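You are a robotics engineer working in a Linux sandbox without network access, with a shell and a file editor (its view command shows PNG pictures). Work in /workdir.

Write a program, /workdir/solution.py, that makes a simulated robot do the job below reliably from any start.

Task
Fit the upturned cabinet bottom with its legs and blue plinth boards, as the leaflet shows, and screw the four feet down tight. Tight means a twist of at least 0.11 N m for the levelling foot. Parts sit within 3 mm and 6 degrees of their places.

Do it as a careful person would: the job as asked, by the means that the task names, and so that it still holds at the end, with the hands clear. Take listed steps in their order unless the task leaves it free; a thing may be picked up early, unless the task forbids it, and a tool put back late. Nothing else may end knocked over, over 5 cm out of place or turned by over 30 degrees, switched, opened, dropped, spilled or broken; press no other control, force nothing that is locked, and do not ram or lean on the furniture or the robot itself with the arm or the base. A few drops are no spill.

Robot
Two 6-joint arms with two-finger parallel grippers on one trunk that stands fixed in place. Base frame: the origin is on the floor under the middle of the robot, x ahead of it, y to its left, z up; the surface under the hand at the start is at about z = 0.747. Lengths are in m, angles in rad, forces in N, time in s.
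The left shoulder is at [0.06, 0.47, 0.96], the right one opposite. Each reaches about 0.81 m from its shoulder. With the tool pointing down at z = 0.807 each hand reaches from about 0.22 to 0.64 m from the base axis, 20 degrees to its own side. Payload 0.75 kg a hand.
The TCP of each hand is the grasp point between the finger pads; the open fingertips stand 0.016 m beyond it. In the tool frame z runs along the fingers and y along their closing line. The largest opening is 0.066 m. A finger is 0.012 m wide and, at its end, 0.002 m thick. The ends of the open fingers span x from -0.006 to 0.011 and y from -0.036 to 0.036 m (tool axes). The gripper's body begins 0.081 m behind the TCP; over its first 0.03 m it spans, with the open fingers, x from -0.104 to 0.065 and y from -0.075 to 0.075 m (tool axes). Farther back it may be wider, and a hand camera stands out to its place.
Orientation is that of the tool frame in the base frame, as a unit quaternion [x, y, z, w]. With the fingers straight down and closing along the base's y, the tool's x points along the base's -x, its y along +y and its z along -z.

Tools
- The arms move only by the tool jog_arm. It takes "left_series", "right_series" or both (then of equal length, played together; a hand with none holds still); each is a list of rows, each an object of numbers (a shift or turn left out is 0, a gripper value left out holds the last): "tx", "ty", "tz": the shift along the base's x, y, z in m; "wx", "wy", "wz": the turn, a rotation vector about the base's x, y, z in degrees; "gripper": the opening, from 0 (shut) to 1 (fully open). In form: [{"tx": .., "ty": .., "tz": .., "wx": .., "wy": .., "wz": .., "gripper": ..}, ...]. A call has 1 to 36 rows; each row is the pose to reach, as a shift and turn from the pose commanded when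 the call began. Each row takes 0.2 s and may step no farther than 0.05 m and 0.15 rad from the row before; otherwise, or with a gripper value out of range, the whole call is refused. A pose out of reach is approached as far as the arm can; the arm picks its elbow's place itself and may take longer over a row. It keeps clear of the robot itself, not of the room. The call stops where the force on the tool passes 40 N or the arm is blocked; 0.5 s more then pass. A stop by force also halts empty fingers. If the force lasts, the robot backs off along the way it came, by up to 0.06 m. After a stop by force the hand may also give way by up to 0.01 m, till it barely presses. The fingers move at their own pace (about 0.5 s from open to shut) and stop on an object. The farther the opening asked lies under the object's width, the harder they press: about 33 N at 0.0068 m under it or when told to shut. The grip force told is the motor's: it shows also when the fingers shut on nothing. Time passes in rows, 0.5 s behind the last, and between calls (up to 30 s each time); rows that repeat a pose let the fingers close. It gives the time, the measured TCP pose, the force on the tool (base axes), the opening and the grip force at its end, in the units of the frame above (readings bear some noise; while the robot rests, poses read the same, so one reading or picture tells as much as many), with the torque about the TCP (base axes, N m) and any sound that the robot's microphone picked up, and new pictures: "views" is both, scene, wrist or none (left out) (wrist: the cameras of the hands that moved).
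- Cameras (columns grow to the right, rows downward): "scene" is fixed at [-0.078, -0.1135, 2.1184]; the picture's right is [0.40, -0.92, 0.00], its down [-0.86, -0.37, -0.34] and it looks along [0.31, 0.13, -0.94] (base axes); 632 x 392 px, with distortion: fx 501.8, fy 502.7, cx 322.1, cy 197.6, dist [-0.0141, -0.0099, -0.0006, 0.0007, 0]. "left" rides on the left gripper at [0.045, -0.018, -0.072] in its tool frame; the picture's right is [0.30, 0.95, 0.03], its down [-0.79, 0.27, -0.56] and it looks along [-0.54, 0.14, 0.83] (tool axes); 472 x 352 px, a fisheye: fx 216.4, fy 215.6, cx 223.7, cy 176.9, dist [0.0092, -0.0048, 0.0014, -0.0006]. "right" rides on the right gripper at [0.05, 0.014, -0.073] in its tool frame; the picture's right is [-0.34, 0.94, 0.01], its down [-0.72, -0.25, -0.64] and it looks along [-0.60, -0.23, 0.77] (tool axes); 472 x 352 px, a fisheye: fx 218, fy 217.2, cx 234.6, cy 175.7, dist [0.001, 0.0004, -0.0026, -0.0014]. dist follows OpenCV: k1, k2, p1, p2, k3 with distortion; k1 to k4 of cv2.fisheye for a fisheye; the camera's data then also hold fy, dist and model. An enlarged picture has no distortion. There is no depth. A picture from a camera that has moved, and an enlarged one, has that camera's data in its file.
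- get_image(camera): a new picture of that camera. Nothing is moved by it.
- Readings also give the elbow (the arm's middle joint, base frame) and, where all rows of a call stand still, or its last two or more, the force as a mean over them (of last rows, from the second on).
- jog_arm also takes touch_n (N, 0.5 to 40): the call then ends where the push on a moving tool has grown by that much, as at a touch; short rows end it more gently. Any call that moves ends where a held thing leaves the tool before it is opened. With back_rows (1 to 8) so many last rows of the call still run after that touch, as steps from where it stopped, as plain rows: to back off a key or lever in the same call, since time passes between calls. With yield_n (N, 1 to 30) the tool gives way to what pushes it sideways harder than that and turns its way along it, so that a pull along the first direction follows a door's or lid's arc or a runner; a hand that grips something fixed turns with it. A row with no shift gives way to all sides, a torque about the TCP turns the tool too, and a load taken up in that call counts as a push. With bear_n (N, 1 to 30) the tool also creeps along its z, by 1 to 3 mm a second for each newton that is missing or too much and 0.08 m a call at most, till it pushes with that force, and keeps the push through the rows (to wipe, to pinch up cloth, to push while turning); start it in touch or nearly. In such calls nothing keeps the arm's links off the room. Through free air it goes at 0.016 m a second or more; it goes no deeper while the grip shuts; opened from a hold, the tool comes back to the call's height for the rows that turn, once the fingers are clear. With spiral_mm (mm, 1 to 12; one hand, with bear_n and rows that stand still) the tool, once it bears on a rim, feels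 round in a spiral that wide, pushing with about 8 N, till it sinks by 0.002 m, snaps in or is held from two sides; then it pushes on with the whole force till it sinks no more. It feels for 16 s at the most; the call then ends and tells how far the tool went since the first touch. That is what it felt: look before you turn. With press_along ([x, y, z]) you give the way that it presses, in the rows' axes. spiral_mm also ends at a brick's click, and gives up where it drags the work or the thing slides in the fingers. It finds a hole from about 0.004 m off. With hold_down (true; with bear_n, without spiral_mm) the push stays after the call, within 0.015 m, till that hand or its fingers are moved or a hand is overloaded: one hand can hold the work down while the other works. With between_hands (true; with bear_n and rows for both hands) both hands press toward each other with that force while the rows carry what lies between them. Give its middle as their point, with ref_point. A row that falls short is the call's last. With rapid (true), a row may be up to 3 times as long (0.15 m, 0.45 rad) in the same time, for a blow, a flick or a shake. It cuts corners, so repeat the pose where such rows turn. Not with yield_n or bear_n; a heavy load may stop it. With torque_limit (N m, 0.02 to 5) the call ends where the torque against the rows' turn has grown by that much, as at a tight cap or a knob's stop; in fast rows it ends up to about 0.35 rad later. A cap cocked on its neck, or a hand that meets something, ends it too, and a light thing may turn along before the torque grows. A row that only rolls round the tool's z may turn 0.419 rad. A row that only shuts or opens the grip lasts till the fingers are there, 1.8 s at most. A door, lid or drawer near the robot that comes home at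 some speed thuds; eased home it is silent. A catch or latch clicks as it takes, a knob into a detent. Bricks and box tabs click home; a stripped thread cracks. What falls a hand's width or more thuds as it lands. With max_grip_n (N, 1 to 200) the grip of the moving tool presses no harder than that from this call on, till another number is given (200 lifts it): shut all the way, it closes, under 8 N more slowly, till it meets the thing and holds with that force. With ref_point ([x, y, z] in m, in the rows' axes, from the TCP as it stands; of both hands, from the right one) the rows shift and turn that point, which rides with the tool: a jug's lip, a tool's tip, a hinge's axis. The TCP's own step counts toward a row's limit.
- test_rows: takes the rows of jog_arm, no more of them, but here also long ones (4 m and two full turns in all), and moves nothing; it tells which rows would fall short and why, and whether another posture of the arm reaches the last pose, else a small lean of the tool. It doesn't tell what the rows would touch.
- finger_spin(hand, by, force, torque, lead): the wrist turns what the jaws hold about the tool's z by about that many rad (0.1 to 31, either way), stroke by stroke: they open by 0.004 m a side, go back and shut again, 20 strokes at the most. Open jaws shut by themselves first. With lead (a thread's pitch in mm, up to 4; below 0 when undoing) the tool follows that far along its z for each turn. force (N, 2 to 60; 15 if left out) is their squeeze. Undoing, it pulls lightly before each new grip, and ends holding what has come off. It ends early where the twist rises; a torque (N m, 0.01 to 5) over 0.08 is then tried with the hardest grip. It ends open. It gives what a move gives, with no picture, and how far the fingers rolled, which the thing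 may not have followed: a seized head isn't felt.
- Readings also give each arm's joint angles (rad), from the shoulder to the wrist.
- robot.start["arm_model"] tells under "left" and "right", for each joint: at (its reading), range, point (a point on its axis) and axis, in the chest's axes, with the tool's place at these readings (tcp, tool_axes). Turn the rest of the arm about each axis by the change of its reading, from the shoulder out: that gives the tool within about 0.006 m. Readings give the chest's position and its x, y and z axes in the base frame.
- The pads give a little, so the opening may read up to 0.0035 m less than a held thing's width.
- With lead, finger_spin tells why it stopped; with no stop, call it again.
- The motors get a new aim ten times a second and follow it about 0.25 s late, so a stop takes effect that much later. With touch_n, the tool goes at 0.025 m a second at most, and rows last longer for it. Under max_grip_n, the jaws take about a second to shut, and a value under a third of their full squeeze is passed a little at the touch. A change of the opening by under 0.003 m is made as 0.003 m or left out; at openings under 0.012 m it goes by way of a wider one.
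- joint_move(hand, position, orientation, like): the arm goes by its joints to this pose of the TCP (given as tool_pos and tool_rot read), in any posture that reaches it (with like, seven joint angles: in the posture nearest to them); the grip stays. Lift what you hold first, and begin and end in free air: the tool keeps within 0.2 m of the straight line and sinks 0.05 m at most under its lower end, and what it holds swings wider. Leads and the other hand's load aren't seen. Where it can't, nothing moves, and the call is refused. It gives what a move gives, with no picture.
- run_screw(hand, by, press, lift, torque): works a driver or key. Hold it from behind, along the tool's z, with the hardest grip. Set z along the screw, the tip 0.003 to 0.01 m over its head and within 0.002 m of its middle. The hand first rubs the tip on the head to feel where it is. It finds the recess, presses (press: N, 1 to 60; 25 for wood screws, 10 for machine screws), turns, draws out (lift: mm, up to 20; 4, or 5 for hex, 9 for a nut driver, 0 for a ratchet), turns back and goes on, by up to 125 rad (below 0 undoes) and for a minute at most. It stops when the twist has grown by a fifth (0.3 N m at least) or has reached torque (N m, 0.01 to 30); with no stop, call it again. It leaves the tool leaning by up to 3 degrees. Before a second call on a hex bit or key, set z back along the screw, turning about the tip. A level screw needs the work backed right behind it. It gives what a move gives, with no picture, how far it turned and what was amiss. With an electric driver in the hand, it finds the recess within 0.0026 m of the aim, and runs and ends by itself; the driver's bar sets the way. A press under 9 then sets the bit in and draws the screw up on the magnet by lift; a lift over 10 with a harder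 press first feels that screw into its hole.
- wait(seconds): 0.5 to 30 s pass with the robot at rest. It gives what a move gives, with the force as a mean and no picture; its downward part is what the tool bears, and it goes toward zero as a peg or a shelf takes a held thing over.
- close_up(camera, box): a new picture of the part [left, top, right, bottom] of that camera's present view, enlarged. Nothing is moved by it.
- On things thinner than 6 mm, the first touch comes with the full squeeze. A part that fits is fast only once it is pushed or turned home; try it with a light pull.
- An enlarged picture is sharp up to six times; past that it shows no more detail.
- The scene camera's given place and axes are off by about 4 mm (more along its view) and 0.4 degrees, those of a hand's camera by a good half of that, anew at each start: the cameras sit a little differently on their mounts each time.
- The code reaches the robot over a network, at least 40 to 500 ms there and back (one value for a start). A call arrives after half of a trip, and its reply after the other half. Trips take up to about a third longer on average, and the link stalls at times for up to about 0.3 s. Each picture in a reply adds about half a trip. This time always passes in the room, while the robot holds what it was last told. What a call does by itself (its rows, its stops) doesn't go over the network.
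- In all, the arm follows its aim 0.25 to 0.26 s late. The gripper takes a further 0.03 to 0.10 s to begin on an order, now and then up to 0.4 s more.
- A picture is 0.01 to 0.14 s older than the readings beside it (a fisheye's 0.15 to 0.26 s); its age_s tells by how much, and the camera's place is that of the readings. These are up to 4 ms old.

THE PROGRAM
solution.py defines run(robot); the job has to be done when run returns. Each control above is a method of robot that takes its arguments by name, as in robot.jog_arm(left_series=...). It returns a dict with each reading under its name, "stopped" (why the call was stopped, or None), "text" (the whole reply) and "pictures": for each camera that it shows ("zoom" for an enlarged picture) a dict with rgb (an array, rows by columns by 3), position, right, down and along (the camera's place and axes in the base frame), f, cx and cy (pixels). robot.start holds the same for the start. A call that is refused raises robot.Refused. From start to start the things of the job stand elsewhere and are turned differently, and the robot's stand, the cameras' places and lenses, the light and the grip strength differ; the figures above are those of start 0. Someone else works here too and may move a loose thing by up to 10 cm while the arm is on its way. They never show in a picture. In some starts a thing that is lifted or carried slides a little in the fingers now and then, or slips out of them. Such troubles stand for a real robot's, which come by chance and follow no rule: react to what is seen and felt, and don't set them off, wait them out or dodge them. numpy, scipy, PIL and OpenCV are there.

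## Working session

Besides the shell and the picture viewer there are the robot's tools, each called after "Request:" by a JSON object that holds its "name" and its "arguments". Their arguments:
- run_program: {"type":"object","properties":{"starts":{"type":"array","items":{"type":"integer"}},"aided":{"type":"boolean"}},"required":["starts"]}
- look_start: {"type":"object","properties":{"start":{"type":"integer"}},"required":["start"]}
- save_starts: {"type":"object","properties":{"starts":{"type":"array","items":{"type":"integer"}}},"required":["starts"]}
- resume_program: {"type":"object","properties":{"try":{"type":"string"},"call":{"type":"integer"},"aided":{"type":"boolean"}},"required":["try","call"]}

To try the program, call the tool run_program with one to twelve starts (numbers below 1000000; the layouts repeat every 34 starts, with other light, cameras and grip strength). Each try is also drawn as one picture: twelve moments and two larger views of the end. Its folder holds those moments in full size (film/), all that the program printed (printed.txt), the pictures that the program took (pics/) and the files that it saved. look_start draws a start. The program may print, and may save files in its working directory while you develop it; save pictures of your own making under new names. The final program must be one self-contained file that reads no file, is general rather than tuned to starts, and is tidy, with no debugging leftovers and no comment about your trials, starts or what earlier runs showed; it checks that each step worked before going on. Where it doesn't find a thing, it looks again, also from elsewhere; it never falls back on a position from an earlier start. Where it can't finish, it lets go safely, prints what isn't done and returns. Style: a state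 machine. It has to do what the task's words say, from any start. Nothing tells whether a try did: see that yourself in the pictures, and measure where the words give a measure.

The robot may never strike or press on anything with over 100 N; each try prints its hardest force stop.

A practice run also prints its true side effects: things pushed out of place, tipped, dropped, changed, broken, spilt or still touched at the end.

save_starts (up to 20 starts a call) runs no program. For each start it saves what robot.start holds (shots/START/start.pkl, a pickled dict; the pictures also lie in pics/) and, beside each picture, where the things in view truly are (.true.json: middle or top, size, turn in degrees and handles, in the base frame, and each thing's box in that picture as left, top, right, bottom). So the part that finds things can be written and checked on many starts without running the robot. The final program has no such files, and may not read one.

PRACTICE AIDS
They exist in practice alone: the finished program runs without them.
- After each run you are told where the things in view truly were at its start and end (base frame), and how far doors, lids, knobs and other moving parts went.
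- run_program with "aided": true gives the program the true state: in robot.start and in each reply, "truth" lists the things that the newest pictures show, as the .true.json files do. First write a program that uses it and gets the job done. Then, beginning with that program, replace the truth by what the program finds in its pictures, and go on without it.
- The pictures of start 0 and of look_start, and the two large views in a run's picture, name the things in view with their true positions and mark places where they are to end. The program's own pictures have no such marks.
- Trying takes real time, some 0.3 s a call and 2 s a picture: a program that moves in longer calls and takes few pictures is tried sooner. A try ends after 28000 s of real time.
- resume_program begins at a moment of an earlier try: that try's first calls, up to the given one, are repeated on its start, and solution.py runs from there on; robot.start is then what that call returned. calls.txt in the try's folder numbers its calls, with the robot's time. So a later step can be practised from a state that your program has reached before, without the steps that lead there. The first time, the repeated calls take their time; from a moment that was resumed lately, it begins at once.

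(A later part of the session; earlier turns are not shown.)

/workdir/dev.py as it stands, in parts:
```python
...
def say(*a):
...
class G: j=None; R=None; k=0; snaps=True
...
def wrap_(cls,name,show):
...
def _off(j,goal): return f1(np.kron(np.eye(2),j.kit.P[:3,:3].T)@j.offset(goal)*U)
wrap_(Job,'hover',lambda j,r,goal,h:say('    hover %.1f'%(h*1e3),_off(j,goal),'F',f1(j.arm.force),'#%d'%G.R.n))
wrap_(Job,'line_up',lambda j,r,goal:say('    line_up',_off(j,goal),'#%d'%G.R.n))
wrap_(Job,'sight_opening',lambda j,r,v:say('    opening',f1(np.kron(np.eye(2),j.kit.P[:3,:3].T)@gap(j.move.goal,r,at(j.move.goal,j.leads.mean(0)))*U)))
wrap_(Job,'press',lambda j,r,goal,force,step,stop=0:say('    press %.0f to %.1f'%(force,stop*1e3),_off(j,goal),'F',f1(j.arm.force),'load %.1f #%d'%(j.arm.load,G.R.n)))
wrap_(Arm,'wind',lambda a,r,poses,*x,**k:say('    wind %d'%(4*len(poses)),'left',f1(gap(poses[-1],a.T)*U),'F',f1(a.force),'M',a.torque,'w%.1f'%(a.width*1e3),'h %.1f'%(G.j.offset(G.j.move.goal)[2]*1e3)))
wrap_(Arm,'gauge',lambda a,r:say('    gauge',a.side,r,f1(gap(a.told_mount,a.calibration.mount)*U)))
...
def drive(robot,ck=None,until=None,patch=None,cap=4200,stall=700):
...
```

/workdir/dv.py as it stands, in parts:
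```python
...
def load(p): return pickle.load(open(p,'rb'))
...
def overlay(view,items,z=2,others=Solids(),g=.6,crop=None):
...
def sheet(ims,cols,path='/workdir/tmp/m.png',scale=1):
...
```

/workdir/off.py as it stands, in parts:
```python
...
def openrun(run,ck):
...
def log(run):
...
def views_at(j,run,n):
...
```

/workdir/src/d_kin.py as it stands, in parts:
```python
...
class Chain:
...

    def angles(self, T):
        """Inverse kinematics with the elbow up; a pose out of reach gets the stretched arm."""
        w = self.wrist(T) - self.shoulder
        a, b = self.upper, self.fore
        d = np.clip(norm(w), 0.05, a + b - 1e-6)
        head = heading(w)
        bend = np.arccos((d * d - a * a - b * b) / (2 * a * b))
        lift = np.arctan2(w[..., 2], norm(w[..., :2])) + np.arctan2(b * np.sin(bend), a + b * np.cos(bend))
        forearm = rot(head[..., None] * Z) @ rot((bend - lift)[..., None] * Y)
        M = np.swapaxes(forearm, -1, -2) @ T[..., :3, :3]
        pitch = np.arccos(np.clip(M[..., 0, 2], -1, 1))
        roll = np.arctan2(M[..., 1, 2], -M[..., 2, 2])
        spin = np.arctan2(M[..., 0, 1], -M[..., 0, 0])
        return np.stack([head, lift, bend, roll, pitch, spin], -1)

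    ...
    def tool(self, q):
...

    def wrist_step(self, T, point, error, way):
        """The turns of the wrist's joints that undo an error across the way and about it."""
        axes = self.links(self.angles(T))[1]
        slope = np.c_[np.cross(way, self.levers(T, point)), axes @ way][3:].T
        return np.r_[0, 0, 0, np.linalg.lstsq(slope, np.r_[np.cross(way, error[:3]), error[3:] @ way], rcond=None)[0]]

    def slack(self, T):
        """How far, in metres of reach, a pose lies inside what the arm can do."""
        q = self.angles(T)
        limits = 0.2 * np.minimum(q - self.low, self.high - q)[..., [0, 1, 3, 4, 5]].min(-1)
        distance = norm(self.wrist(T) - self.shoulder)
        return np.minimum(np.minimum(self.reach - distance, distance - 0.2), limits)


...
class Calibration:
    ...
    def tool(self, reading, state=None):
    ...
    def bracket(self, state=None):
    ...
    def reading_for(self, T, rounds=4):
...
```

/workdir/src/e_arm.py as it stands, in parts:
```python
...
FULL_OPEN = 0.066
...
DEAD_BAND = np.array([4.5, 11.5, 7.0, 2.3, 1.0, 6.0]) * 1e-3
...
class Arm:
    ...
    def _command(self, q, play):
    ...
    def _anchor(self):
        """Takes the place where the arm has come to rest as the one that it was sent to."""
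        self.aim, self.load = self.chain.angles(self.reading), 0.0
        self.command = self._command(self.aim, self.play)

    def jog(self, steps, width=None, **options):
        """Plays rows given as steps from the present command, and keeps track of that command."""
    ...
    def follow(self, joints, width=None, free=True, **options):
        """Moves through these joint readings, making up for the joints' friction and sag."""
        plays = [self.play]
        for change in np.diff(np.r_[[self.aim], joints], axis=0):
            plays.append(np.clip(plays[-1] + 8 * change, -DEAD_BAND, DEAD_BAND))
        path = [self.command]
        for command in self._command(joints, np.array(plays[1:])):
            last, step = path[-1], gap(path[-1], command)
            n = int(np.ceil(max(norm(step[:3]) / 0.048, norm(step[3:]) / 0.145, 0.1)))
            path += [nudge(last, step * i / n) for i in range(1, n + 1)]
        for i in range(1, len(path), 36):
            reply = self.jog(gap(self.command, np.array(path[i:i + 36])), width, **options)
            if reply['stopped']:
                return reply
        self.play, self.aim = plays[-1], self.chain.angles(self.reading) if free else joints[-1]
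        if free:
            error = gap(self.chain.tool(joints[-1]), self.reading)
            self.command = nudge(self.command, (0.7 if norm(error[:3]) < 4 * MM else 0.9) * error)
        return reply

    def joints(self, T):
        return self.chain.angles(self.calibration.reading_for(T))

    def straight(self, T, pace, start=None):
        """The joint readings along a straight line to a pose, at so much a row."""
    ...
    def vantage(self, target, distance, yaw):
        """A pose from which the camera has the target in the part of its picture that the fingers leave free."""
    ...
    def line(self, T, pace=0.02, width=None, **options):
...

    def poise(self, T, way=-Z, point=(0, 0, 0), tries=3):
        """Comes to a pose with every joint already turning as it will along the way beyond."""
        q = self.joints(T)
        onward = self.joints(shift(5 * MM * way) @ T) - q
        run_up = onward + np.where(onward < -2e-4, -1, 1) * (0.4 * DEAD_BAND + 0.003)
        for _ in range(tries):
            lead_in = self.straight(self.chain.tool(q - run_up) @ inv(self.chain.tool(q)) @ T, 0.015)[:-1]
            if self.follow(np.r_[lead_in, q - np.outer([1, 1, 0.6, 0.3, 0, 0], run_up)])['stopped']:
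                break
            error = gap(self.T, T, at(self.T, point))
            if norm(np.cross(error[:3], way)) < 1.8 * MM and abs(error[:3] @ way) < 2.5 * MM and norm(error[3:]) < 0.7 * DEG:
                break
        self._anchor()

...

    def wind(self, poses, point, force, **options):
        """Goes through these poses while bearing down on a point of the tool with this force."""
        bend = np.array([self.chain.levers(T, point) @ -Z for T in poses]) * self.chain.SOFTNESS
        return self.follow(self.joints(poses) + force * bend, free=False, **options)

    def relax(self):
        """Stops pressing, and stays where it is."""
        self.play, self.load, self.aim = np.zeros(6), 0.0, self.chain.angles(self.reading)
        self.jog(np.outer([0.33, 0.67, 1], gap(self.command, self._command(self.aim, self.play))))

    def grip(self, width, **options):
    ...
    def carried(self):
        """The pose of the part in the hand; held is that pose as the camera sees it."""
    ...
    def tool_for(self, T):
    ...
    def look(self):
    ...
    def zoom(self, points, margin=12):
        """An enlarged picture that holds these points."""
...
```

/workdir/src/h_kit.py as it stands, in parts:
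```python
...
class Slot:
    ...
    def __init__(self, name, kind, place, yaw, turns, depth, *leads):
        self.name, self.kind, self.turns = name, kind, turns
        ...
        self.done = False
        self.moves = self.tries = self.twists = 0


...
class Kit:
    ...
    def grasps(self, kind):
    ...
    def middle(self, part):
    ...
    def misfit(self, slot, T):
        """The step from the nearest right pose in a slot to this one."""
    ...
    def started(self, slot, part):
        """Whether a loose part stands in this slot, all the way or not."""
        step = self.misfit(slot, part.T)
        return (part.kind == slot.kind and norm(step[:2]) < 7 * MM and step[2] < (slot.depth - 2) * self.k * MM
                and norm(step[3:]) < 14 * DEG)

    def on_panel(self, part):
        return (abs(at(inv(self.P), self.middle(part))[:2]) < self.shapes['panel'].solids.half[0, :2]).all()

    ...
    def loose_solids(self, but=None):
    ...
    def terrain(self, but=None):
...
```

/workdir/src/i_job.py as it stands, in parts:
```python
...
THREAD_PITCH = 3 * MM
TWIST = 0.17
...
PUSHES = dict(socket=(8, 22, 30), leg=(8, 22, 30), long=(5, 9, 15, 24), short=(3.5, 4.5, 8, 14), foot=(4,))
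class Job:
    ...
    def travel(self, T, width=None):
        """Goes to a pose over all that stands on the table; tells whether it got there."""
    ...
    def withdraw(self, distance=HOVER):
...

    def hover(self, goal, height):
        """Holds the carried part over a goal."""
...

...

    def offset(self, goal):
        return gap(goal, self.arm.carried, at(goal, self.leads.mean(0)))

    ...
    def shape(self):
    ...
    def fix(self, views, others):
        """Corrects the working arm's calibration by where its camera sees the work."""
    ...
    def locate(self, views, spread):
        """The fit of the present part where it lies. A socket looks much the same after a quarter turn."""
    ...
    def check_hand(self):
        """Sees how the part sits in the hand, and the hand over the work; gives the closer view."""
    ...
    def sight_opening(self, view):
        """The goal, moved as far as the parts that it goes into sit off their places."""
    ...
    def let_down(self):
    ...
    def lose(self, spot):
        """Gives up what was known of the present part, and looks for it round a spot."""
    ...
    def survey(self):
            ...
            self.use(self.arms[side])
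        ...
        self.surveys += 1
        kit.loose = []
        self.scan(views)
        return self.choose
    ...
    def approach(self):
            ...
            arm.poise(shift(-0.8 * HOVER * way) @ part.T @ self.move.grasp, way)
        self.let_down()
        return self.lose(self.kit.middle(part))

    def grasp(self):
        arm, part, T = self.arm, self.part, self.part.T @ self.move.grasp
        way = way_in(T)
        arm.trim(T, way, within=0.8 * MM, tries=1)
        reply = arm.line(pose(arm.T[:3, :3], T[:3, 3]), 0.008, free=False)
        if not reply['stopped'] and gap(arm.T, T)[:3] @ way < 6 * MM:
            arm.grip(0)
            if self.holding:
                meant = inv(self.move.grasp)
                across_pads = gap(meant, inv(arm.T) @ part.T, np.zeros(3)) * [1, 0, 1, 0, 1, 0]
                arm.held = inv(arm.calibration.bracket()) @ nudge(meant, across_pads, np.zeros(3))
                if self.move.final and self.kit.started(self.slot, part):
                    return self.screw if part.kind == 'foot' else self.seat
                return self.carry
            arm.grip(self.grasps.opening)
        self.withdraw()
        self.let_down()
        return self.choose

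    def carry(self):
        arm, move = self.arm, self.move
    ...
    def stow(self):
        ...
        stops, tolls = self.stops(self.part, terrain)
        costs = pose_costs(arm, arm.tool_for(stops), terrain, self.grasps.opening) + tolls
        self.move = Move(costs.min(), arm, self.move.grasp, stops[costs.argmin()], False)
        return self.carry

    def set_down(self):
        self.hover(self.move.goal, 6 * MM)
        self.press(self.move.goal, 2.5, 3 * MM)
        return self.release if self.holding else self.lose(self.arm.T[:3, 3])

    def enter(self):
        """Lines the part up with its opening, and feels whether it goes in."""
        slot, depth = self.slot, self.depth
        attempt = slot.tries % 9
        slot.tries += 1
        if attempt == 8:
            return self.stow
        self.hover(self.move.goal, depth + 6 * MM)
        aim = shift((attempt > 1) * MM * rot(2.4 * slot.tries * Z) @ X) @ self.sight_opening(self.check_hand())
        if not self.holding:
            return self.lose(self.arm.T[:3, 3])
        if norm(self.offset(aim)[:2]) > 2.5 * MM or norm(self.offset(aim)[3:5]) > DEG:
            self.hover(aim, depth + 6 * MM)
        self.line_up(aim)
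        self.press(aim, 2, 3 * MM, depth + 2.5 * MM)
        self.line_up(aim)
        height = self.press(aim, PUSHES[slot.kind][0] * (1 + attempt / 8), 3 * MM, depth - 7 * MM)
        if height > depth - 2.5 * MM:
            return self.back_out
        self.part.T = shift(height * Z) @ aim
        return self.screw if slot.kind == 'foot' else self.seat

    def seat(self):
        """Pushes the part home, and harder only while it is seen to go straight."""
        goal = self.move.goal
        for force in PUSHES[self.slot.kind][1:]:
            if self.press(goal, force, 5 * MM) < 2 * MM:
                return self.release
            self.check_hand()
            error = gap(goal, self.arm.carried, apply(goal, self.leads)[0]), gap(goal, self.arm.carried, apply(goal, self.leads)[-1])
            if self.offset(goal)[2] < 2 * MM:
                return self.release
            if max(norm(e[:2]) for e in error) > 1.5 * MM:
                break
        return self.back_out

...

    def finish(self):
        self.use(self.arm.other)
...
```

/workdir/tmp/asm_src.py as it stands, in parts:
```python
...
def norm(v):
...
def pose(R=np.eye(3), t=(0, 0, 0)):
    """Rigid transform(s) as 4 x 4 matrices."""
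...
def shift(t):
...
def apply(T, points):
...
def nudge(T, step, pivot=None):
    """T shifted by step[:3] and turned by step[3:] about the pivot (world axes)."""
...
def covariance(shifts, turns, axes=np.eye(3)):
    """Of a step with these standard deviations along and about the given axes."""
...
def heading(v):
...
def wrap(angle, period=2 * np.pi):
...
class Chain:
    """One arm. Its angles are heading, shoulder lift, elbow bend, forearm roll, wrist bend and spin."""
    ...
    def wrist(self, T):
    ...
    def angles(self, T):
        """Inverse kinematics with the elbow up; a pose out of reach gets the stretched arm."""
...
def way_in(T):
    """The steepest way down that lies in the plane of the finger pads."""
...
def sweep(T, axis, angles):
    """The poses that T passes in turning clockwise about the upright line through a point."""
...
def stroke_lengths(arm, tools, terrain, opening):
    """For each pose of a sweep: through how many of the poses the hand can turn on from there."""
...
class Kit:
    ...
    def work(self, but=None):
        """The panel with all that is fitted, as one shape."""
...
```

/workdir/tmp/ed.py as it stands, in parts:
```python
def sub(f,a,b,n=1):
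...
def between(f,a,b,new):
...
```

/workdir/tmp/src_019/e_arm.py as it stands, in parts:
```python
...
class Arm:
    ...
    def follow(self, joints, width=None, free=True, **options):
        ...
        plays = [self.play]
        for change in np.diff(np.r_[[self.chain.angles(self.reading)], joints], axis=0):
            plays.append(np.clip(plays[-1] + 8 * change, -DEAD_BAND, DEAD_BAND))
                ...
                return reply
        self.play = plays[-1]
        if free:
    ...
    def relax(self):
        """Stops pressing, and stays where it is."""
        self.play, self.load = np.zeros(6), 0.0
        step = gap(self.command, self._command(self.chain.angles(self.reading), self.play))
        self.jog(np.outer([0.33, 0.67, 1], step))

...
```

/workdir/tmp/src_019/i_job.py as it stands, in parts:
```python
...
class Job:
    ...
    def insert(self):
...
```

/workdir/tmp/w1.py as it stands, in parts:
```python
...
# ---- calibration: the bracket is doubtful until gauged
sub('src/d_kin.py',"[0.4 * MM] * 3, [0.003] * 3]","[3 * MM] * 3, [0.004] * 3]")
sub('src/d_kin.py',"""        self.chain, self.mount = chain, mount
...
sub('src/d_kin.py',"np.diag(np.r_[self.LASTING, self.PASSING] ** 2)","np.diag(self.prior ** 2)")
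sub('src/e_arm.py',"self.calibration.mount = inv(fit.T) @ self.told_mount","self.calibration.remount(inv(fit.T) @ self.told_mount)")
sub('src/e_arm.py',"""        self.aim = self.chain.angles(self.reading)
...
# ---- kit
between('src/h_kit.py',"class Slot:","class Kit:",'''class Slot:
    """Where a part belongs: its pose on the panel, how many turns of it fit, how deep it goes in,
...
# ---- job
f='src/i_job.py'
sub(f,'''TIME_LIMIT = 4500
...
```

```bash
cd /workdir && cat > tmp/r1.py <<'E'
import sys; sys.path.insert(0,'/workdir')
from off import *
L=pickle.load(open('/workdir/runs/019_start0/log.pkl','rb'))
s=pickle.load(open('/workdir/shots/0/start.pkl','rb'))
print(s['arm_model']['left']['range'])
c=Chain(s['arm_model']['left'],np.array(s['chest position'])); print(c.upper,c.fore,c.hand,c.shoulder)
J=pickle.load(open('/workdir/tmp/jogs23.pkl','rb')); print(type(J),len(J),type(J[0]),len(J[0]))
q=np.array([x[-1]['right_joint angles'][3] for x in J if 'right_joint angles' in x[-1]]); print(np.sort(q)[:40])
E
python tmp/r1.py; grep '!!' runs/023_start0/trace.txt | sed 's/#[0-9]*//; s/[0-9.]\+/N/g' | sort | uniq -c | sort -rn | head -12 | cut -c1-220; du -sh runs; df -h /workdir | tail -1
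```

```text
[[-3.05433, 3.05433], [-1.81514, 1.22173], [0.0, 0.0], [0.03491, 3.10669], [-3.05433, 3.05433], [-1.8326, 2.19911], [-3.05433, 3.05433]]
0.30582066640434885 0.3000126830652331 0.1997563015276364 [0.06 0.47 0.96]
<class 'list'> 3249 <class 'tuple'> 3
[0.2  0.2  0.21 0.21 0.21 0.21 0.21 0.24 0.24 0.24 0.24 0.24 0.24 0.24 0.25 0.26 0.26 0.26 0.26 0.27 0.27 0.28 0.28 0.28 0.28 0.29 0.29 0.3  0.3  0.3  0.3  0.31 0.32 0.33 0.33 0.33 0.34 0.34 0.34
 0.34]
   2896      !!  None | stops so far: N, the hardest at N N
     56      !!  stopped in row N (right hand): the force on the tool passed its limit at N N (the readings are from after the stop); the commanded pose is now the measured one | stops so far: N, the hardest at N N | sto
      4      !!  None | right hand out of reach, approached as far as the arm can: row N (row N: the arm would meet the robot's body; short by N m and N rad) | stops so far: N, the hardest at N N
      4      !!  None | right hand out of reach, approached as far as the arm can: row N (row N: the arm is stretched; short by N m and N rad)
      2      !!  stopped in row N (right hand): the torque grew by the amount asked; the commanded pose is now the measured one | stopped in row N (right hand): the torque grew by the amount asked; the commanded pose is 
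      2      !!  stopped in row N (left hand): the torque grew by the amount asked; the commanded pose is now the measured one | stopped in row N (left hand): the torque grew by the amount asked; the commanded pose is no
      1      !!  stopped in row N (right hand): the torque grew by the amount asked; the commanded pose is now the measured one | stops so far: N, the hardest at N N | stopped in row N (right hand): the torque grew by th
6.4G	runs
/dev/vda        252G  8.0G   74G  10% /
```

```bash
cd /workdir && cat > tmp/r1.py <<'E'
import sys; sys.path.insert(0,'/workdir')
from off import *
J=pickle.load(open('/workdir/tmp/jogs23.pkl','rb'))
s=pickle.load(open('/workdir/shots/0/start.pkl','rb'))
c=Chain(s['arm_model']['right'],np.array(s['chest position']))
for n,k,r in J:
    if "robot's body" in r['text']:
        T=pose(Rotation.from_quat(r['right_tool_rot']).as_matrix(),r['right_tool_pos']); print(n,r['right_tool_pos'],T[:3,0],T[:3,2],c.wrist(T),c.angles(T),r['text'].split('short by')[1][:30])
E
python tmp/r1.py; grep -n "STOW" -A12 runs/023_start0/trace.txt | head -24 | cut -c1-200
```

```text
4228 [0.2637, -0.1014, 0.8357] [-0.5   0.28 -0.82] [ 0.74 -0.35 -0.57] [ 0.12 -0.03  0.95] [ 1.44  0.72  1.51 -0.93  1.34  2.42]  0.013 m and 0.017 rad)
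right 
4231 [0.2637, -0.1014, 0.8357] [-0.5   0.28 -0.82] [ 0.74 -0.35 -0.58] [ 0.12 -0.03  0.95] [ 1.44  0.72  1.51 -0.93  1.34  2.42]  0.007 m and 0.122 rad)
right 
4232 [0.2637, -0.1014, 0.8357] [-0.5   0.28 -0.82] [ 0.74 -0.35 -0.58] [ 0.12 -0.03  0.95] [ 1.44  0.72  1.51 -0.93  1.34  2.42]  0.004 m and 0.07 rad)
right j
4233 [0.2637, -0.1014, 0.8357] [-0.5   0.28 -0.82] [ 0.74 -0.35 -0.58] [ 0.12 -0.03  0.95] [ 1.44  0.72  1.51 -0.93  1.34  2.42]  0.005 m and 0.07 rad)
right j
404:STOW #986 t=1715 real=1439 
405-CARRY #986 t=1715 real=1439 
406-     !! #987 None | stops so far: 3, the hardest at 44 N
407-     !! #988 None | stops so far: 3, the hardest at 44 N
408-     see foot 0.66 173 [0.1 -0.0 -0.1 -0.1 0.0 -0.4] #990
409-     see work 0.83 20 [-0.7 -1.6 -1.0 -0.3 0.1 0.1] #990
410-SET_DOWN #990 t=1723 real=1453 
411-     !! #991 None | stops so far: 3, the hardest at 44 N
412-    hover 6.0 [1.0 0.6 5.0 -0.0 -0.3 0.0] F [0.9 0.7 2.4] #991
413-     !! #992 None | stops so far: 3, the hardest at 44 N
414-     !! #993 None | stops so far: 3, the hardest at 44 N
415-     !! #994 None | stops so far: 3, the hardest at 44 N
416-     !! #995 None | stops so far: 3, the hardest at 44 N
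--
666:STOW #1166 t=1924 real=1952 
667-CARRY #1166 t=1924 real=1953 
668-     !! #1167 None | stops so far: 6, the hardest at 44 N
669-     !! #1168 None | stops so far: 6, the hardest at 44 N
670-     see foot 0.66 170 [0.1 0.0 0.1 -0.1 -0.5 -0.4] #1170
671-     see work 0.98 13 [-0.4 -1.1 -0.7 -0.2 0.1 0.0] #1170
672-SET_DOWN #1170 t=1932 real=1969 
673-     !! #1171 None | stops so far: 6, the hardest at 44 N
674-    hover 6.0 [0.2 1.1 4.3 0.3 0.3 0.2] F [0.1 1.3 2.2] #1171
675-     !! #1172 None | stops so far: 6, the hardest at 44 N
```

```bash
cd /workdir && ls runs/019_start25 | grep -v '^s[0-9]' | head -30; ls runs/019_start25/film | head -20
```

```text
asm_src.py
calls.txt
ck126.pkl
ck158.pkl
ck17.pkl
ck193.pkl
ck228.pkl
ck263.pkl
ck294.pkl
ck333.pkl
ck383.pkl
ck402.pkl
ck449.pkl
ck49.pkl
ck492.pkl
ck511.pkl
ck80.pkl
film
film.png
log.pkl
pics
printed.txt
solution.py
trace.txt
00_0s.png
01_26s.png
02_101s.png
03_133s.png
04_175s.png
05_251s.png
06_313s.png
07_442s.png
08_548s.png
09_679s.png
10_927s.png
11_989s.png
```

```bash
cd /workdir && for r in 019_start0 019_start25 019_start21; do echo == $r; sed -n '/long board/,$p' runs/$r/trace.txt | grep -E 'APPROACH|hover|press|misfit' | head -36 | cut -c1-130; done
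```

```text
== 019_start0
APPROACH #323 t=604 real=717 far long board left cost 1.1 final True lean 15/15 at [431.4 353.9 796.2]
    hover 43.6 [1.2 0.1 45.3 -0.1 -0.5 0.2] F [0.8 -1.2 1.0] #337
    hover 39.1 [1.2 -0.4 42.6 -0.3 -0.2 0.1] F [2.4 -1.6 2.0] #342
    press 8 [1.4 0.6 -0.4 -0.1 -0.1 -0.0] F [-0.7 1.5 10.0] load 9 #356
    press 22 [1.8 0.6 -0.8 0.2 -0.3 -0.1] F [-5.4 3.9 19.9] load 23 #361
    misfit [0.9 0.2 -0.4 -0.2 0.2 -0.4] True
APPROACH #366 t=672 real=806 near long board left cost 0.0 final True lean 0/0 at [464.6 269.0 796.8]
    hover 43.6 [2.1 1.5 43.2 0.1 0.1 0.4] F [0.9 -2.3 1.3] #377
    hover 39.1 [0.3 0.3 39.0 -0.3 -0.2 -0.1] F [0.9 -1.8 1.5] #380
    press 8 [0.2 0.2 0.4 0.2 0.3 0.0] F [1.9 -1.6 12.8] load 9 #391
    press 22 [0.3 0.2 0.5 -0.0 0.0 0.1] F [0.2 0.3 20.6] load 23 #394
    misfit [-0.4 -0.0 -0.0 -0.1 0.2 0.2] True
APPROACH #399 t=716 real=876 left short board right cost 3.0 final False lean 0/0 at [444.0 -271.6 799.4]
    hover 6.0 [-0.4 0.4 6.5 0.2 0.2 -0.2] F [0.3 -0.5 1.2] #415
    press 2 [0.4 -1.3 1.2 -0.2 -0.0 -0.2] F [0.6 1.5 10.2] load 4 #418
APPROACH #421 t=763 real=923 left short board left cost 0.0 final True lean 0/0 at [241.3 -68.1 798.4]
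    hover 78.0 [-0.5 -0.6 76.9 0.0 0.1 -0.3] F [2.6 -1.6 2.0] #436
    hover 73.5 [0.3 -0.5 72.5 0.1 -0.1 0.0] F [2.0 -1.8 1.6] #439
    press 8 [1.1 -0.3 -0.3 -0.0 -0.2 0.2] F [-2.2 0.5 9.3] load 9 #460
    press 22 [1.3 -0.3 -0.4 -0.1 -0.2 -0.1] F [-1.6 1.9 19.4] load 23 #463
    misfit [0.6 -0.6 -0.8 -0.1 -0.5 -0.3] True
APPROACH #468 t=834 real=1044 right short board right cost 0.1 final True lean 0/0 at [288.0 -245.8 799.2]
    hover 78.0 [-0.5 0.2 77.6 -0.0 0.1 0.0] F [0.1 0.4 2.7] #484
    hover 73.5 [2.0 0.9 76.1 0.2 -0.1 -0.1] F [-2.9 -4.2 0.1] #489
    press 8 [0.8 0.3 0.2 0.2 -0.2 -0.1] F [0.0 -0.2 10.9] load 9 #509
    press 22 [1.0 0.4 -0.0 0.4 -0.5 -0.1] F [5.3 5.5 19.6] load 23 #513
    misfit [0.6 0.6 0.3 0.2 -0.4 0.3] True
APPROACH #518 t=906 real=1166 far left foot left cost 0.0 final True lean 0/0 at [292.6 53.9 775.3]
    hover 23.0 [0.3 -0.6 23.7 0.0 -0.4 -0.1] F [1.0 -2.0 2.3] #532
    hover 18.5 [0.9 0.8 18.1 0.2 0.1 -0.0] F [1.1 -0.4 2.4] #535
== 019_start25
APPROACH #294 t=586 real=712 far long board left cost 0.6 final True lean 8/8 at [382.4 223.1 798.2]
    hover 41.6 [-1.7 -1.1 39.9 0.2 0.1 -0.1] F [3.5 -4.0 0.6] #308
    hover 37.1 [0.3 -0.9 39.1 -0.1 -0.2 0.3] F [2.0 -2.4 1.3] #311
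    press 8 [1.0 0.1 0.6 -0.1 -0.1 -0.2] F [3.7 -5.0 10.8] load 9 #324
    press 22 [1.2 0.1 0.3 -0.0 -0.3 -0.1] F [-3.1 2.8 17.3] load 23 #328
    misfit [0.5 -0.1 0.5 -0.1 -0.6 -0.3] True
APPROACH #333 t=655 real=804 near long board left cost 0.0 final True lean 0/0 at [400.4 310.0 796.8]
    hover 41.6 [0.4 0.7 42.7 -0.1 -0.3 -0.3] F [0.9 -1.6 1.3] #344
    hover 37.1 [-0.7 -0.2 37.0 -0.3 0.0 0.3] F [-0.9 -1.1 2.2] #347
    press 8 [-1.1 -3.1 19.8 -0.3 0.1 -0.1] F [-2.9 1.0 8.8] load 8 #354
    press 22 [-0.9 -3.4 19.0 -0.4 -0.0 -0.1] F [1.7 -4.3 20.6] load 23 #357
    hover 37.1 [0.5 0.2 36.4 -0.2 0.1 0.1] F [0.0 -0.6 2.1] #363
    press 9 [1.1 0.3 1.0 0.1 -0.0 0.0] F [-0.3 2.2 8.9] load 10 #375
    press 22 [1.0 0.1 0.7 0.1 0.2 0.2] F [0.1 1.8 20.1] load 23 #378
    misfit [-0.6 0.6 -0.0 -0.0 0.3 0.3] True
APPROACH #383 t=728 real=947 left short board right cost 3.0 final False lean 0/0 at [423.4 -284.0 795.8]
    hover 6.0 [1.1 -0.1 5.9 0.2 0.1 -0.3] F [1.0 0.3 2.0] #397
    press 2 [-0.0 -1.6 1.8 -0.5 -0.2 -0.0] F [-0.3 -1.4 7.3] load 3 #399
APPROACH #402 t=776 real=986 left short board left cost 0.0 final True lean 1/0 at [219.0 -79.0 797.8]
    hover 73.9 [0.7 0.4 72.7 0.4 -0.0 -0.2] F [-1.7 0.5 0.1] #417
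    hover 69.4 [0.4 0.1 68.6 0.0 -0.1 0.1] F [-0.6 -0.7 2.8] #422
    press 8 [-1.6 0.9 0.1 0.1 0.1 0.1] F [0.2 -0.9 9.6] load 9 #441
    press 22 [-1.3 0.8 -0.1 0.1 0.2 0.1] F [-3.8 4.7 21.1] load 23 #444
    misfit [-1.8 0.4 0.0 0.3 -0.1 0.1] True
APPROACH #449 t=857 real=1105 right short board right cost 0.1 final True lean 0/0 at [273.7 -271.9 797.0]
    hover 73.9 [1.4 -1.0 73.6 0.0 -0.2 -0.0] F [-0.1 -0.4 1.5] #462
    hover 69.4 [0.0 -0.1 68.9 -0.1 -0.0 0.1] F [-0.5 -2.0 1.2] #465
    press 8 [-0.8 -0.3 1.6 -0.1 0.1 0.1] F [-1.7 -1.4 11.2] load 9 #484
    press 22 [-0.7 -0.1 1.4 -0.1 0.1 -0.1] F [-4.7 -4.7 19.0] load 23 #487
    misfit [-1.2 -0.3 1.8 -0.5 -0.1 -0.2] True
APPROACH #492 t=928 real=1218 far left foot left cost 4.8 final True lean 30/30 at [246.1 -205.3 782.8]
    hover 22.1 [-0.3 -1.5 23.9 -0.2 -0.0 -0.5] F [0.2 -1.7 1.4] #508
    hover 17.6 [0.4 -0.4 18.6 0.0 -0.2 0.1] F [0.3 0.1 3.1] #511
== 019_start21
APPROACH #283 t=518 real=650 far long board left cost 0.2 final True lean 0/0 at [389.5 408.4 787.2]
APPROACH #300 t=563 real=690 far long board left cost 0.2 final True lean 1/0 at [390.5 405.7 785.8]
    hover 41.5 [0.7 0.9 41.4 -0.0 -0.2 -0.3] F [0.4 -1.1 1.6] #312
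    hover 37.0 [-0.5 0.1 36.8 -0.2 0.1 0.2] F [-0.8 -0.2 1.3] #315
    press 8 [0.4 0.2 0.1 -0.1 0.0 -0.0] F [2.7 -1.9 12.4] load 8 #326
    press 22 [0.6 0.2 -0.0 0.2 -0.2 -0.1] F [-2.0 0.4 20.4] load 23 #329
    misfit [0.9 -0.1 -0.3 0.1 -0.2 0.0] True
APPROACH #334 t=613 real=757 near long board left cost 0.0 final True lean 1/0 at [396.2 337.5 788.9]
    hover 41.5 [0.8 0.4 41.4 0.0 -0.3 0.3] F [1.2 -0.8 1.3] #345
    hover 37.0 [0.3 0.4 35.7 0.3 0.2 -0.1] F [-2.2 -0.1 1.3] #348
    press 8 [-0.8 0.2 0.3 -0.1 0.3 0.0] F [1.2 -0.5 12.5] load 9 #359
    press 22 [-0.7 0.1 0.3 -0.1 0.2 0.1] F [-0.1 2.3 20.7] load 23 #362
    misfit [-0.7 0.2 -0.3 -0.0 0.3 -0.0] True
APPROACH #367 t=660 real=836 left short board right cost 3.0 final False lean 0/0 at [493.4 -158.3 787.2]
    hover 6.0 [-0.3 -0.3 6.5 0.4 0.0 -0.4] F [-0.3 -1.8 1.4] #382
    press 2 [-0.2 1.3 2.3 0.3 0.1 0.2] F [0.6 3.0 7.2] load 3 #385
APPROACH #388 t=709 real=879 left short board left cost 0.0 final True lean 0/0 at [262.9 35.5 788.9]
    hover 73.7 [-0.1 -0.5 73.3 -0.4 -0.1 -0.3] F [-0.2 -0.5 0.9] #403
    hover 69.2 [-0.3 0.3 69.1 -0.0 0.0 -0.0] F [0.3 -1.0 1.9] #406
    press 8 [0.6 1.0 24.1 0.3 0.3 0.1] F [-0.7 -0.3 9.7] load 8 #419
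    press 22 [-1.6 1.0 -2.6 0.3 0.4 -0.1] F [-0.9 -0.3 22.2] load 23 #428
    misfit [-0.6 1.7 -2.0 0.1 0.7 -0.1] False
APPROACH #433 t=782 real=997 left short board left cost 0.0 final True lean 1/0 at [415.7 259.9 799.4]
    hover 73.7 [-0.3 -0.6 72.7 0.1 -0.1 -0.3] F [0.0 -0.2 1.3] #444
    hover 69.2 [-0.3 -0.3 69.1 -0.2 0.2 0.1] F [0.9 -0.4 1.5] #447
    press 8 [-0.0 1.1 0.7 0.3 0.1 0.0] F [-1.3 0.3 11.9] load 9 #465
    press 22 [0.3 1.1 0.7 0.3 -0.0 0.0] F [-1.0 0.6 20.8] load 23 #467
    misfit [0.1 1.0 1.0 0.2 0.2 0.2] True
APPROACH #472 t=830 real=1084 right short board right cost 4.1 final True lean 30/30 at [343.7 -165.5 788.6]
    hover 73.7 [0.6 -0.2 76.9 0.2 -0.1 -0.1] F [-0.5 -1.8 1.6] #486
    hover 69.2 [0.4 -0.5 68.9 -0.0 -0.2 -0.1] F [2.5 4.0 2.0] #489
    press 8 [-0.2 0.4 65.6 0.0 -0.1 0.1] F [-0.3 2.5 9.1] load 9 #494
    hover 69.2 [-0.5 -0.0 66.1 -0.1 0.1 0.2] F [1.7 4.6 1.3] #501
    press 9 [1.2 0.7 65.7 0.2 -0.3 0.1] F [2.2 5.7 11.7] load 9 #505
    hover 69.2 [0.4 1.3 72.0 0.2 -0.1 -0.0] F [-1.0 -0.4 1.7] #512
    press 10 [1.6 0.1 65.6 0.0 -0.4 0.1] F [-2.6 -1.2 11.7] load 11 #518
```

```bash
cd /workdir && cat > tmp/e9.py <<'E'
import sys; sys.path.insert(0,'/workdir/tmp')
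from ed import *
K='src/d_kin.py'; A='src/e_arm.py'; J='src/i_job.py'; H='src/h_kit.py'
between(K,'    def wrist_step(','    def slack(','')
sub(K,'''    def angles(self, T):
        """Inverse kinematics with the elbow up; a pose out of reach gets the stretched arm."""''','''    def angles(self, T, spare=1e-6):
        """Inverse kinematics with the elbow up; a pose out of reach gets the arm all but stretched."""''')
sub(K,'a + b - 1e-6)','a + b - spare)')
between(K,'        distance = norm(self.wrist(T) - self.shoulder)\n','\n\nSLIDE','''        wrist = self.wrist(T)
        distance, off_trunk = norm(wrist - self.shoulder), norm(wrist * [1, 0.5, 0]) - 0.17
        return np.min([self.reach - distance, distance - 0.2, off_trunk, limits], 0)
''')
sub(A,'return self.chain.angles(self.calibration.reading_for(T))','return self.chain.angles(self.calibration.reading_for(T), 2.5 * MM)')
sub(A,'''        self.aim, self.load = self.chain.angles(self.reading), 0.0
        self.command = self._command(self.aim, self.play)''','''        self.command, self.load = self._command(self.chain.angles(self.reading), self.play), 0.0''')
sub(A,'np.r_[[self.aim], joints]','np.r_[[self.chain.angles(self.reading)], joints]')
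sub(A,'self.play, self.aim = plays[-1], self.chain.angles(self.reading) if free else joints[-1]','self.play = plays[-1]')
between(A,'    def poise(','    def wind(','''    def poise(self, T, way=-Z, point=(0, 0, 0), within=1.5 * MM, tries=3):
        """Comes to a pose with every joint already turning as it will along the way beyond."""
        q = self.joints(T)
        onward = self.joints(shift(5 * MM * way) @ T) - q
        run_up = onward + np.where(onward < -2e-4, -1, 1) * (0.4 * DEAD_BAND + 0.003)
        for _ in range(tries):
            lead_in = self.straight(self.chain.tool(q - run_up) @ inv(self.chain.tool(q)) @ T, 0.015)[:-1]
            if self.follow(np.r_[lead_in, q - np.outer([1, 1, 0.6, 0.3, 0, 0], run_up)])['stopped']:
                break
            error = gap(self.T, T, at(self.T, point))
            if norm(np.cross(error[:3], way)) < within and abs(error[:3] @ way) < 3 * MM and norm(error[3:]) < 0.7 * DEG:
                break
            if self.force @ way < -12:
                break

    def descend(self, T, way):
        """Goes along the way to a pose, with a second go if it ends off it; tells whether it got there."""
        for _ in range(2):
            stopped = self.line(T, 0.008, free=False)['stopped']
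            short = gap(self.T, T)[:3] @ way
            if stopped or (short > 3 * MM and self.force @ way < -9):
                return False
            self._anchor()
            if abs(short) < 2.5 * MM:
                break
        return short < 5 * MM

    def push(self, T, point, force, step):
        """Goes down toward a pose, pressing harder where it is held up, up to this force.

        Each joint is led by what the force bends it, so that nothing is shoved sideways."""
        levers = self.chain.levers(T, point) @ -Z
        bend = levers * self.chain.SOFTNESS
        stiffness = 1 / (levers @ bend)
        left = (at(self.T, point) - at(T, point))[2]
        for _ in range(40):
            if self.load >= force or left < 0:
                break
            stride = min(step, (force - self.load) / stiffness + MM, left + MM)
            q = self.joints(shift((left - stride / 2) * Z) @ T) + bend * (self.load + stiffness * stride / 2)
            if self.follow(np.array([q, q]), free=False)['stopped']:
                break
            before, left = left, (at(self.T, point) - at(T, point))[2]
            self.load = max(0.0, self.load + stiffness * (stride - before + left))

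''')
sub(A,'''        self.play, self.load, self.aim = np.zeros(6), 0.0, self.chain.angles(self.reading)
        self.jog(np.outer([0.33, 0.67, 1], gap(self.command, self._command(self.aim, self.play))))''','''        self.play, self.load = np.zeros(6), 0.0
        step = gap(self.command, self._command(self.chain.angles(self.reading), self.play))
        self.jog(np.outer([0.33, 0.67, 1], step))''')
between(J,'    def hover(','    def offset(','''    def hover(self, goal, height, tries=3):
        """Holds the carried part over a goal."""
        self.arm.poise(self.arm.tool_for(shift(height * Z) @ goal), point=self.tip, within=1.1 * MM, tries=tries)

    def press(self, goal, force, step, stop=-4 * MM):
        """Pushes the carried part down to so far over a goal; tells how high it ends."""
        self.arm.push(self.arm.tool_for(shift(stop * Z) @ goal), self.tip, force, step)
        return self.offset(goal)[2]

''')
between(J,'    def grasp(self):','    def carry(','''    def grasp(self):
        arm, part, T = self.arm, self.part, self.part.T @ self.move.grasp
        if arm.descend(T, way_in(T)):
            arm.grip(0)
            if self.holding:
                meant = inv(self.move.grasp)
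                across_pads = gap(meant, inv(arm.T) @ part.T, np.zeros(3)) * [1, 0, 1, 0, 1, 0]
                arm.held = inv(arm.calibration.bracket()) @ nudge(meant, across_pads, np.zeros(3))
                if self.move.final and self.kit.started(self.slot, part):
                    return self.screw if part.kind == 'foot' else self.seat
                return self.carry
            arm.grip(self.grasps.opening)
        self.withdraw()
        self.let_down()
        return self.choose

''')
between(J,'    def set_down(self):','    def finish(','''    def set_down(self):
        self.hover(self.move.goal, 6 * MM, tries=2)
        height = self.press(self.move.goal, 2.5, 3 * MM)
        if not self.holding:
            return self.lose(self.arm.T[:3, 3])
        return self.release if height < 7 * MM or self.arm.load else self.stow

    def enter(self):
        """Lines the part up with its opening, and feels whether it goes in."""
        slot, depth = self.slot, self.depth
        attempt = slot.tries % 9
        slot.tries += 1
        if attempt == 8:
            return self.stow
        self.hover(self.move.goal, depth + 8 * MM, tries=1)
        aim = shift((attempt > 1) * MM * rot(2.4 * slot.tries * Z) @ X) @ self.sight_opening(self.check_hand())
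        self.hover(aim, depth + 4.5 * MM, tries=4)
        height = self.press(aim, PUSHES[slot.kind][0] * (1 + attempt / 8), 3.5 * MM, depth - 7 * MM)
        self.part.T = shift(height * Z) @ aim
        if not self.holding:
            return self.slipped
        if height > depth - 2.5 * MM:
            return self.back_out
        slot.turned = 0.0
        return self.screw if slot.kind == 'foot' else self.seat

    def seat(self):
        """Pushes the part home, and harder only while it is seen to go straight."""
        goal = self.move.goal
        aim = shift(gap(self.part.T, goal)[2] * Z) @ self.part.T
        for force in PUSHES[self.slot.kind][1:]:
            height = self.press(aim, force, 5 * MM)
            if not self.holding:
                return self.slipped
            if height > 2 * MM:
                self.check_hand()
            if self.offset(goal)[2] < 2 * MM:
                return self.release
            if norm((apply(self.arm.carried, self.leads) - apply(goal, self.leads))[:, :2]).max() > 2.2 * MM:
                break
        return self.back_out

    def back_out(self):
        arm = self.arm
        arm.relax()
        arm.line(shift((self.depth + 8 * MM - self.offset(self.move.goal)[2]) * Z) @ arm.T, 0.005)
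        return self.enter if self.holding else self.slipped

    def slipped(self):
        """The part has left the hand at its slot."""
        self.part.T, self.arm.held = shift(self.depth / 3 * Z) @ self.move.goal, None
        self.arm.grip(self.grasps.width + 9 * MM)
        self.withdraw()
        return self.verify

    def screw(self):
        """Turns the foot as far as the arm can, or until it takes the full twist. The first two turns go fast."""
        arm, slot, T = self.arm, self.slot, self.part.T
        first = arm.carried
        tools = sweep(arm.tool_for(pose(rot(heading(first[:3, 0]) * Z), T[:3, 3])), T[:3, 3], FULL_TURN)
        tools = shift(np.outer(FULL_TURN / (2 * np.pi), -THREAD_PITCH * Z)) @ tools
        count = max(6, 3 + stroke_lengths(arm, tools, self.kit.terrain(self.part), self.grasps.width + 9 * MM)[3])
        rows = [i for i in range(1, count) if i % 2 == 0 or slot.turned + FULL_TURN[i] > 800 * DEG]
        stopped = arm.wind(tools[rows], self.tip, PUSHES['foot'][0], torque_limit=TWIST)['stopped']
        turned = wrap(heading(first[:3, 0]) - heading(arm.carried[:3, 0]) - 170 * DEG) + 170 * DEG
        slot.turned += turned
        slot.twists = ('torque' in str(stopped)) * (1 + slot.twists * (turned < 35 * DEG))
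        return self.release

    def release(self):
        arm = self.arm
        arm.relax()
        self.part.T, arm.held = arm.carried, None
        arm.grip(self.grasps.width + 9 * MM)
        self.withdraw()
        return self.verify if self.move.final and (self.part.kind != 'foot' or self.slot.twists > 1) else self.choose

    def verify(self):
        """Sees whether the part stands in its slot and how far in, if need be from other sides."""
        arm, kit, part, slot = self.arm, self.kit, self.part, self.slot
        outward = heading(kit.middle(part) - arm.chain.shoulder)
        for yaw in (0, -0.8, 0.8):
            if yaw:
                self.travel(arm.vantage(kit.middle(part), 0.2, outward + yaw), FULL_OPEN)
            views = [arm.look(), arm.zoom(apply(part.T, self.shape.corners), 60)]
            self.fix(views, kit.loose_solids())
            fit = self.locate(views, covariance([2 * MM, 2 * MM, 6 * MM], 0.03))
            if fit.score > 0.48:
                break
        else:
            return self.lose(kit.middle(part))
        part.T, misfit = fit.T, kit.misfit(slot, fit.T)
        fast = slot.twists > 1 if part.kind == 'foot' else abs(misfit[5]) < 4 * DEG
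        if fast and norm(misfit[:2]) < 2.5 * MM and abs(misfit[2]) < 2.2 * MM and norm(misfit[3:5]) < 4 * DEG:
            slot.done = True
            kit.loose.remove(part)
        return self.choose

''')
sub(J,'''        self.let_down()
        return self.lose(self.kit.middle(part))
''','''        self.let_down()
        return self.verify if self.kit.started(self.slot, part) else self.lose(self.kit.middle(part))
''')
sub(J,'''        kit.loose = []
''','''        kit.loose = [part for part in kit.loose if kit.started(self.slot, part)]
''')
sub(J,'''terrain, self.grasps.opening) + tolls
''','''terrain, self.grasps.opening) + tolls
        costs += self.rng.uniform(0, 0.5, len(costs))
''')
sub(H,'self.moves = self.tries = self.twists = 0','self.moves = self.tries = self.twists = self.turned = 0')
between(H,'        step = self.misfit(slot, part.T)\n','    def on_panel','''        step, mouth = self.misfit(slot, part.T), (slot.depth + (4 if slot.turned else -2)) * self.k * MM
        return part.kind == slot.kind and norm(step[:2]) < 7 * MM and step[2] < mouth and norm(step[3:]) < 14 * DEG

''')
sub('dev.py',"wrap_(Job,'hover',lambda j,r,goal,h:","wrap_(Job,'hover',lambda j,r,goal,h,tries=0:")
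between('dev.py',"wrap_(Job,'line_up'","wrap_(Job,'sight_opening'",'')
sub('dev.py',"say('    wind %d'%(4*len(poses)),","say('    wind %d rows, turned before %.0f'%(len(poses),G.j.slot.turned/DEG),")
E
python tmp/e9.py && cat > solution.py <<'E'
import sys; sys.path.insert(0,'/workdir')
from dev import *
def run(robot): drive(robot)
E
cat > tmp/r2.py <<'E'
import sys; sys.path.insert(0,'/workdir')
from off import *
import glob,re
cks=sorted(int(re.findall(r'ck(\d+)',f)[0]) for f in glob.glob('/workdir/runs/023_start0/ck*.pkl')); print([c for c in cks if 780<c<860])
E
python tmp/r2.py; grep -n "VERIFY #830" -B12 -A6 runs/023_start0/trace.txt | cut -c1-170
```

```text
[792, 804, 818, 832, 838, 852]
211-    grip 50.7 -> 50.4 F [-6.7 -7.9 -0.6] 
212-CHOOSE #818 t=1503 real=915 
213-APPROACH #818 t=1503 real=915 far right foot right cost 0.0 final True lean 23/23 at [465.4 -10.6 852.1]
214-     see foot 0.71 188 [1.5 1.0 0.1 0.1 -0.3 8.0] #820
215-     see foot 0.67 188 [-1.0 -1.0 -0.7 0.2 0.1 7.4] #823
216-GRASP #823 t=1512 real=922 
217-    grip 0.0 -> 41.0 F [8.1 7.7 7.5] [1.2 0.9 4.6 0.5 0.2 0.2]
218-SCREW #826 t=1516 real=927 
219-     !! #827 stopped in row 4 (right hand): the torque grew by the amount asked; the commanded pose is now the measured one | stopped in row 4 (right hand): the torqu
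220-    wind 136 left [3.7 -2.8 4.4 -0.3 0.4 130.5] F [-10.5 -8.7 -0.6] M [-0.1  -0.09 -0.04] w40.7 h 4.4
221-RELEASE #827 t=1517 real=932 
222-    grip 50.7 -> 50.8 F [8.9 7.1 0.6] 
223:VERIFY #830 t=1521 real=937 
224-     see work 0.57 2741 [0.2 -0.8 0.8 -0.2 -0.3 -0.1] #832
225-     see foot 0.35 372 [-1.7 -1.9 -1.8 -0.2 -0.4 0.1] #832
226-    misfit [1.8 0.5 4.9 -0.3 -0.3 -4.7] False
227-INSPECT #832 t=1521 real=939 
228-     see work 0.66 1258 [-0.5 0.0 -0.3 -0.0 0.0 -0.0] #834
229-     see work 0.60 1543 [-0.4 0.3 0.4 -0.0 0.0 -0.3] #836
```

```bash
cd /workdir && cat > tmp/r2.py <<'E'
import sys; sys.path.insert(0,'/workdir')
from off import *
j=openrun('023_start0',832); vs=views_at(j,'023_start0',832); kit=j.kit
kit.loose.append(j.part)
fit=j.locate(vs,covariance([2*MM,2*MM,6*MM],0.03)); print(fit.score,kit.misfit(j.slot,fit.T)*U)
sheet([overlay(vs[-1],[(j.shape,fit.T),(kit.work(),kit.P,(0,255,0))],z=2)],1)
L=log('023_start0')
for n in range(823,831):
    name,k,r=L[n]
    if name=='jog_arm': print(n,len(k['right_series']),{a:round(b,4) for a,b in k['right_series'][-1].items()},r['right_tool_pos'],r['right_force'],r['right_joint angles'],r['stopped'])
E
python tmp/r2.py
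```

```text
0.3620926028138175 [-0.39 -0.45  1.59 -0.22 -0.42 -4.47]
824 1 {'tx': -0.0013, 'ty': -0.001, 'tz': -0.0002, 'wx': -0.3921, 'wy': 0.6635, 'wz': -0.6211} [0.4654, -0.0104, 0.8964] [12.6, 11.1, 0.1] [0.731, 1.035, 0.0, 0.469, 0.367, 1.529, -1.344] None
825 4 {'tx': 0.0051, 'ty': -0.0039, 'tz': -0.0448, 'wx': -0.7325, 'wy': 0.6407, 'wz': 0.0809} [0.468, -0.0101, 0.8711] [0.9, 1.8, 2.9] [0.726, 1.035, 0.0, 0.555, 0.375, 1.442, -1.389] None
826 2 {'tx': 0.0, 'ty': 0.0, 'tz': 0.0, 'wx': 0.0, 'wy': 0.0, 'wz': 0.0} [0.4675, -0.0097, 0.8701] [8.1, 7.7, 7.5] [0.726, 1.037, 0.0, 0.559, 0.382, 1.438, -1.389] None
827 34 {'tx': -0.0067, 'ty': 0.0076, 'tz': 0.0031, 'wx': 4.8795, 'wy': 1.7535, 'wz': -135.1264} [0.4664, -0.0101, 0.8734] [-10.5, -8.7, -0.6] [0.73, 0.981, 0.0, 0.656, 0.374, 1.37, -1.309] stopped in row 4 (right hand): the torque grew by the amount asked; the commanded pose is now the measured one
828 3 {'tx': -0.0002, 'ty': 0.0014, 'tz': 0.0046, 'wx': 0.2667, 'wy': -0.353, 'wz': -0.0157} [0.4672, -0.0096, 0.8739] [4.4, 4.8, 0.8] [0.73, 0.984, 0.0, 0.648, 0.374, 1.374, -1.309] None
829 2 {'tx': 0.0, 'ty': 0.0, 'tz': 0.0, 'wx': 0.0, 'wy': 0.0, 'wz': 0.0} [0.4675, -0.0095, 0.8719] [8.9, 7.1, 0.6] [0.73, 0.984, 0.0, 0.653, 0.374, 1.365, -1.311] None
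830 5 {'tx': 0.0003, 'ty': 0.0, 'tz': 0.0337, 'wx': -0.1808, 'wy': 0.0732, 'wz': -0.3563} [0.4678, -0.007, 0.9132] [-10.6, -10.1, -0.8] [0.73, 0.993, 0.0, 0.503, 0.374, 1.492, -1.267] None
```

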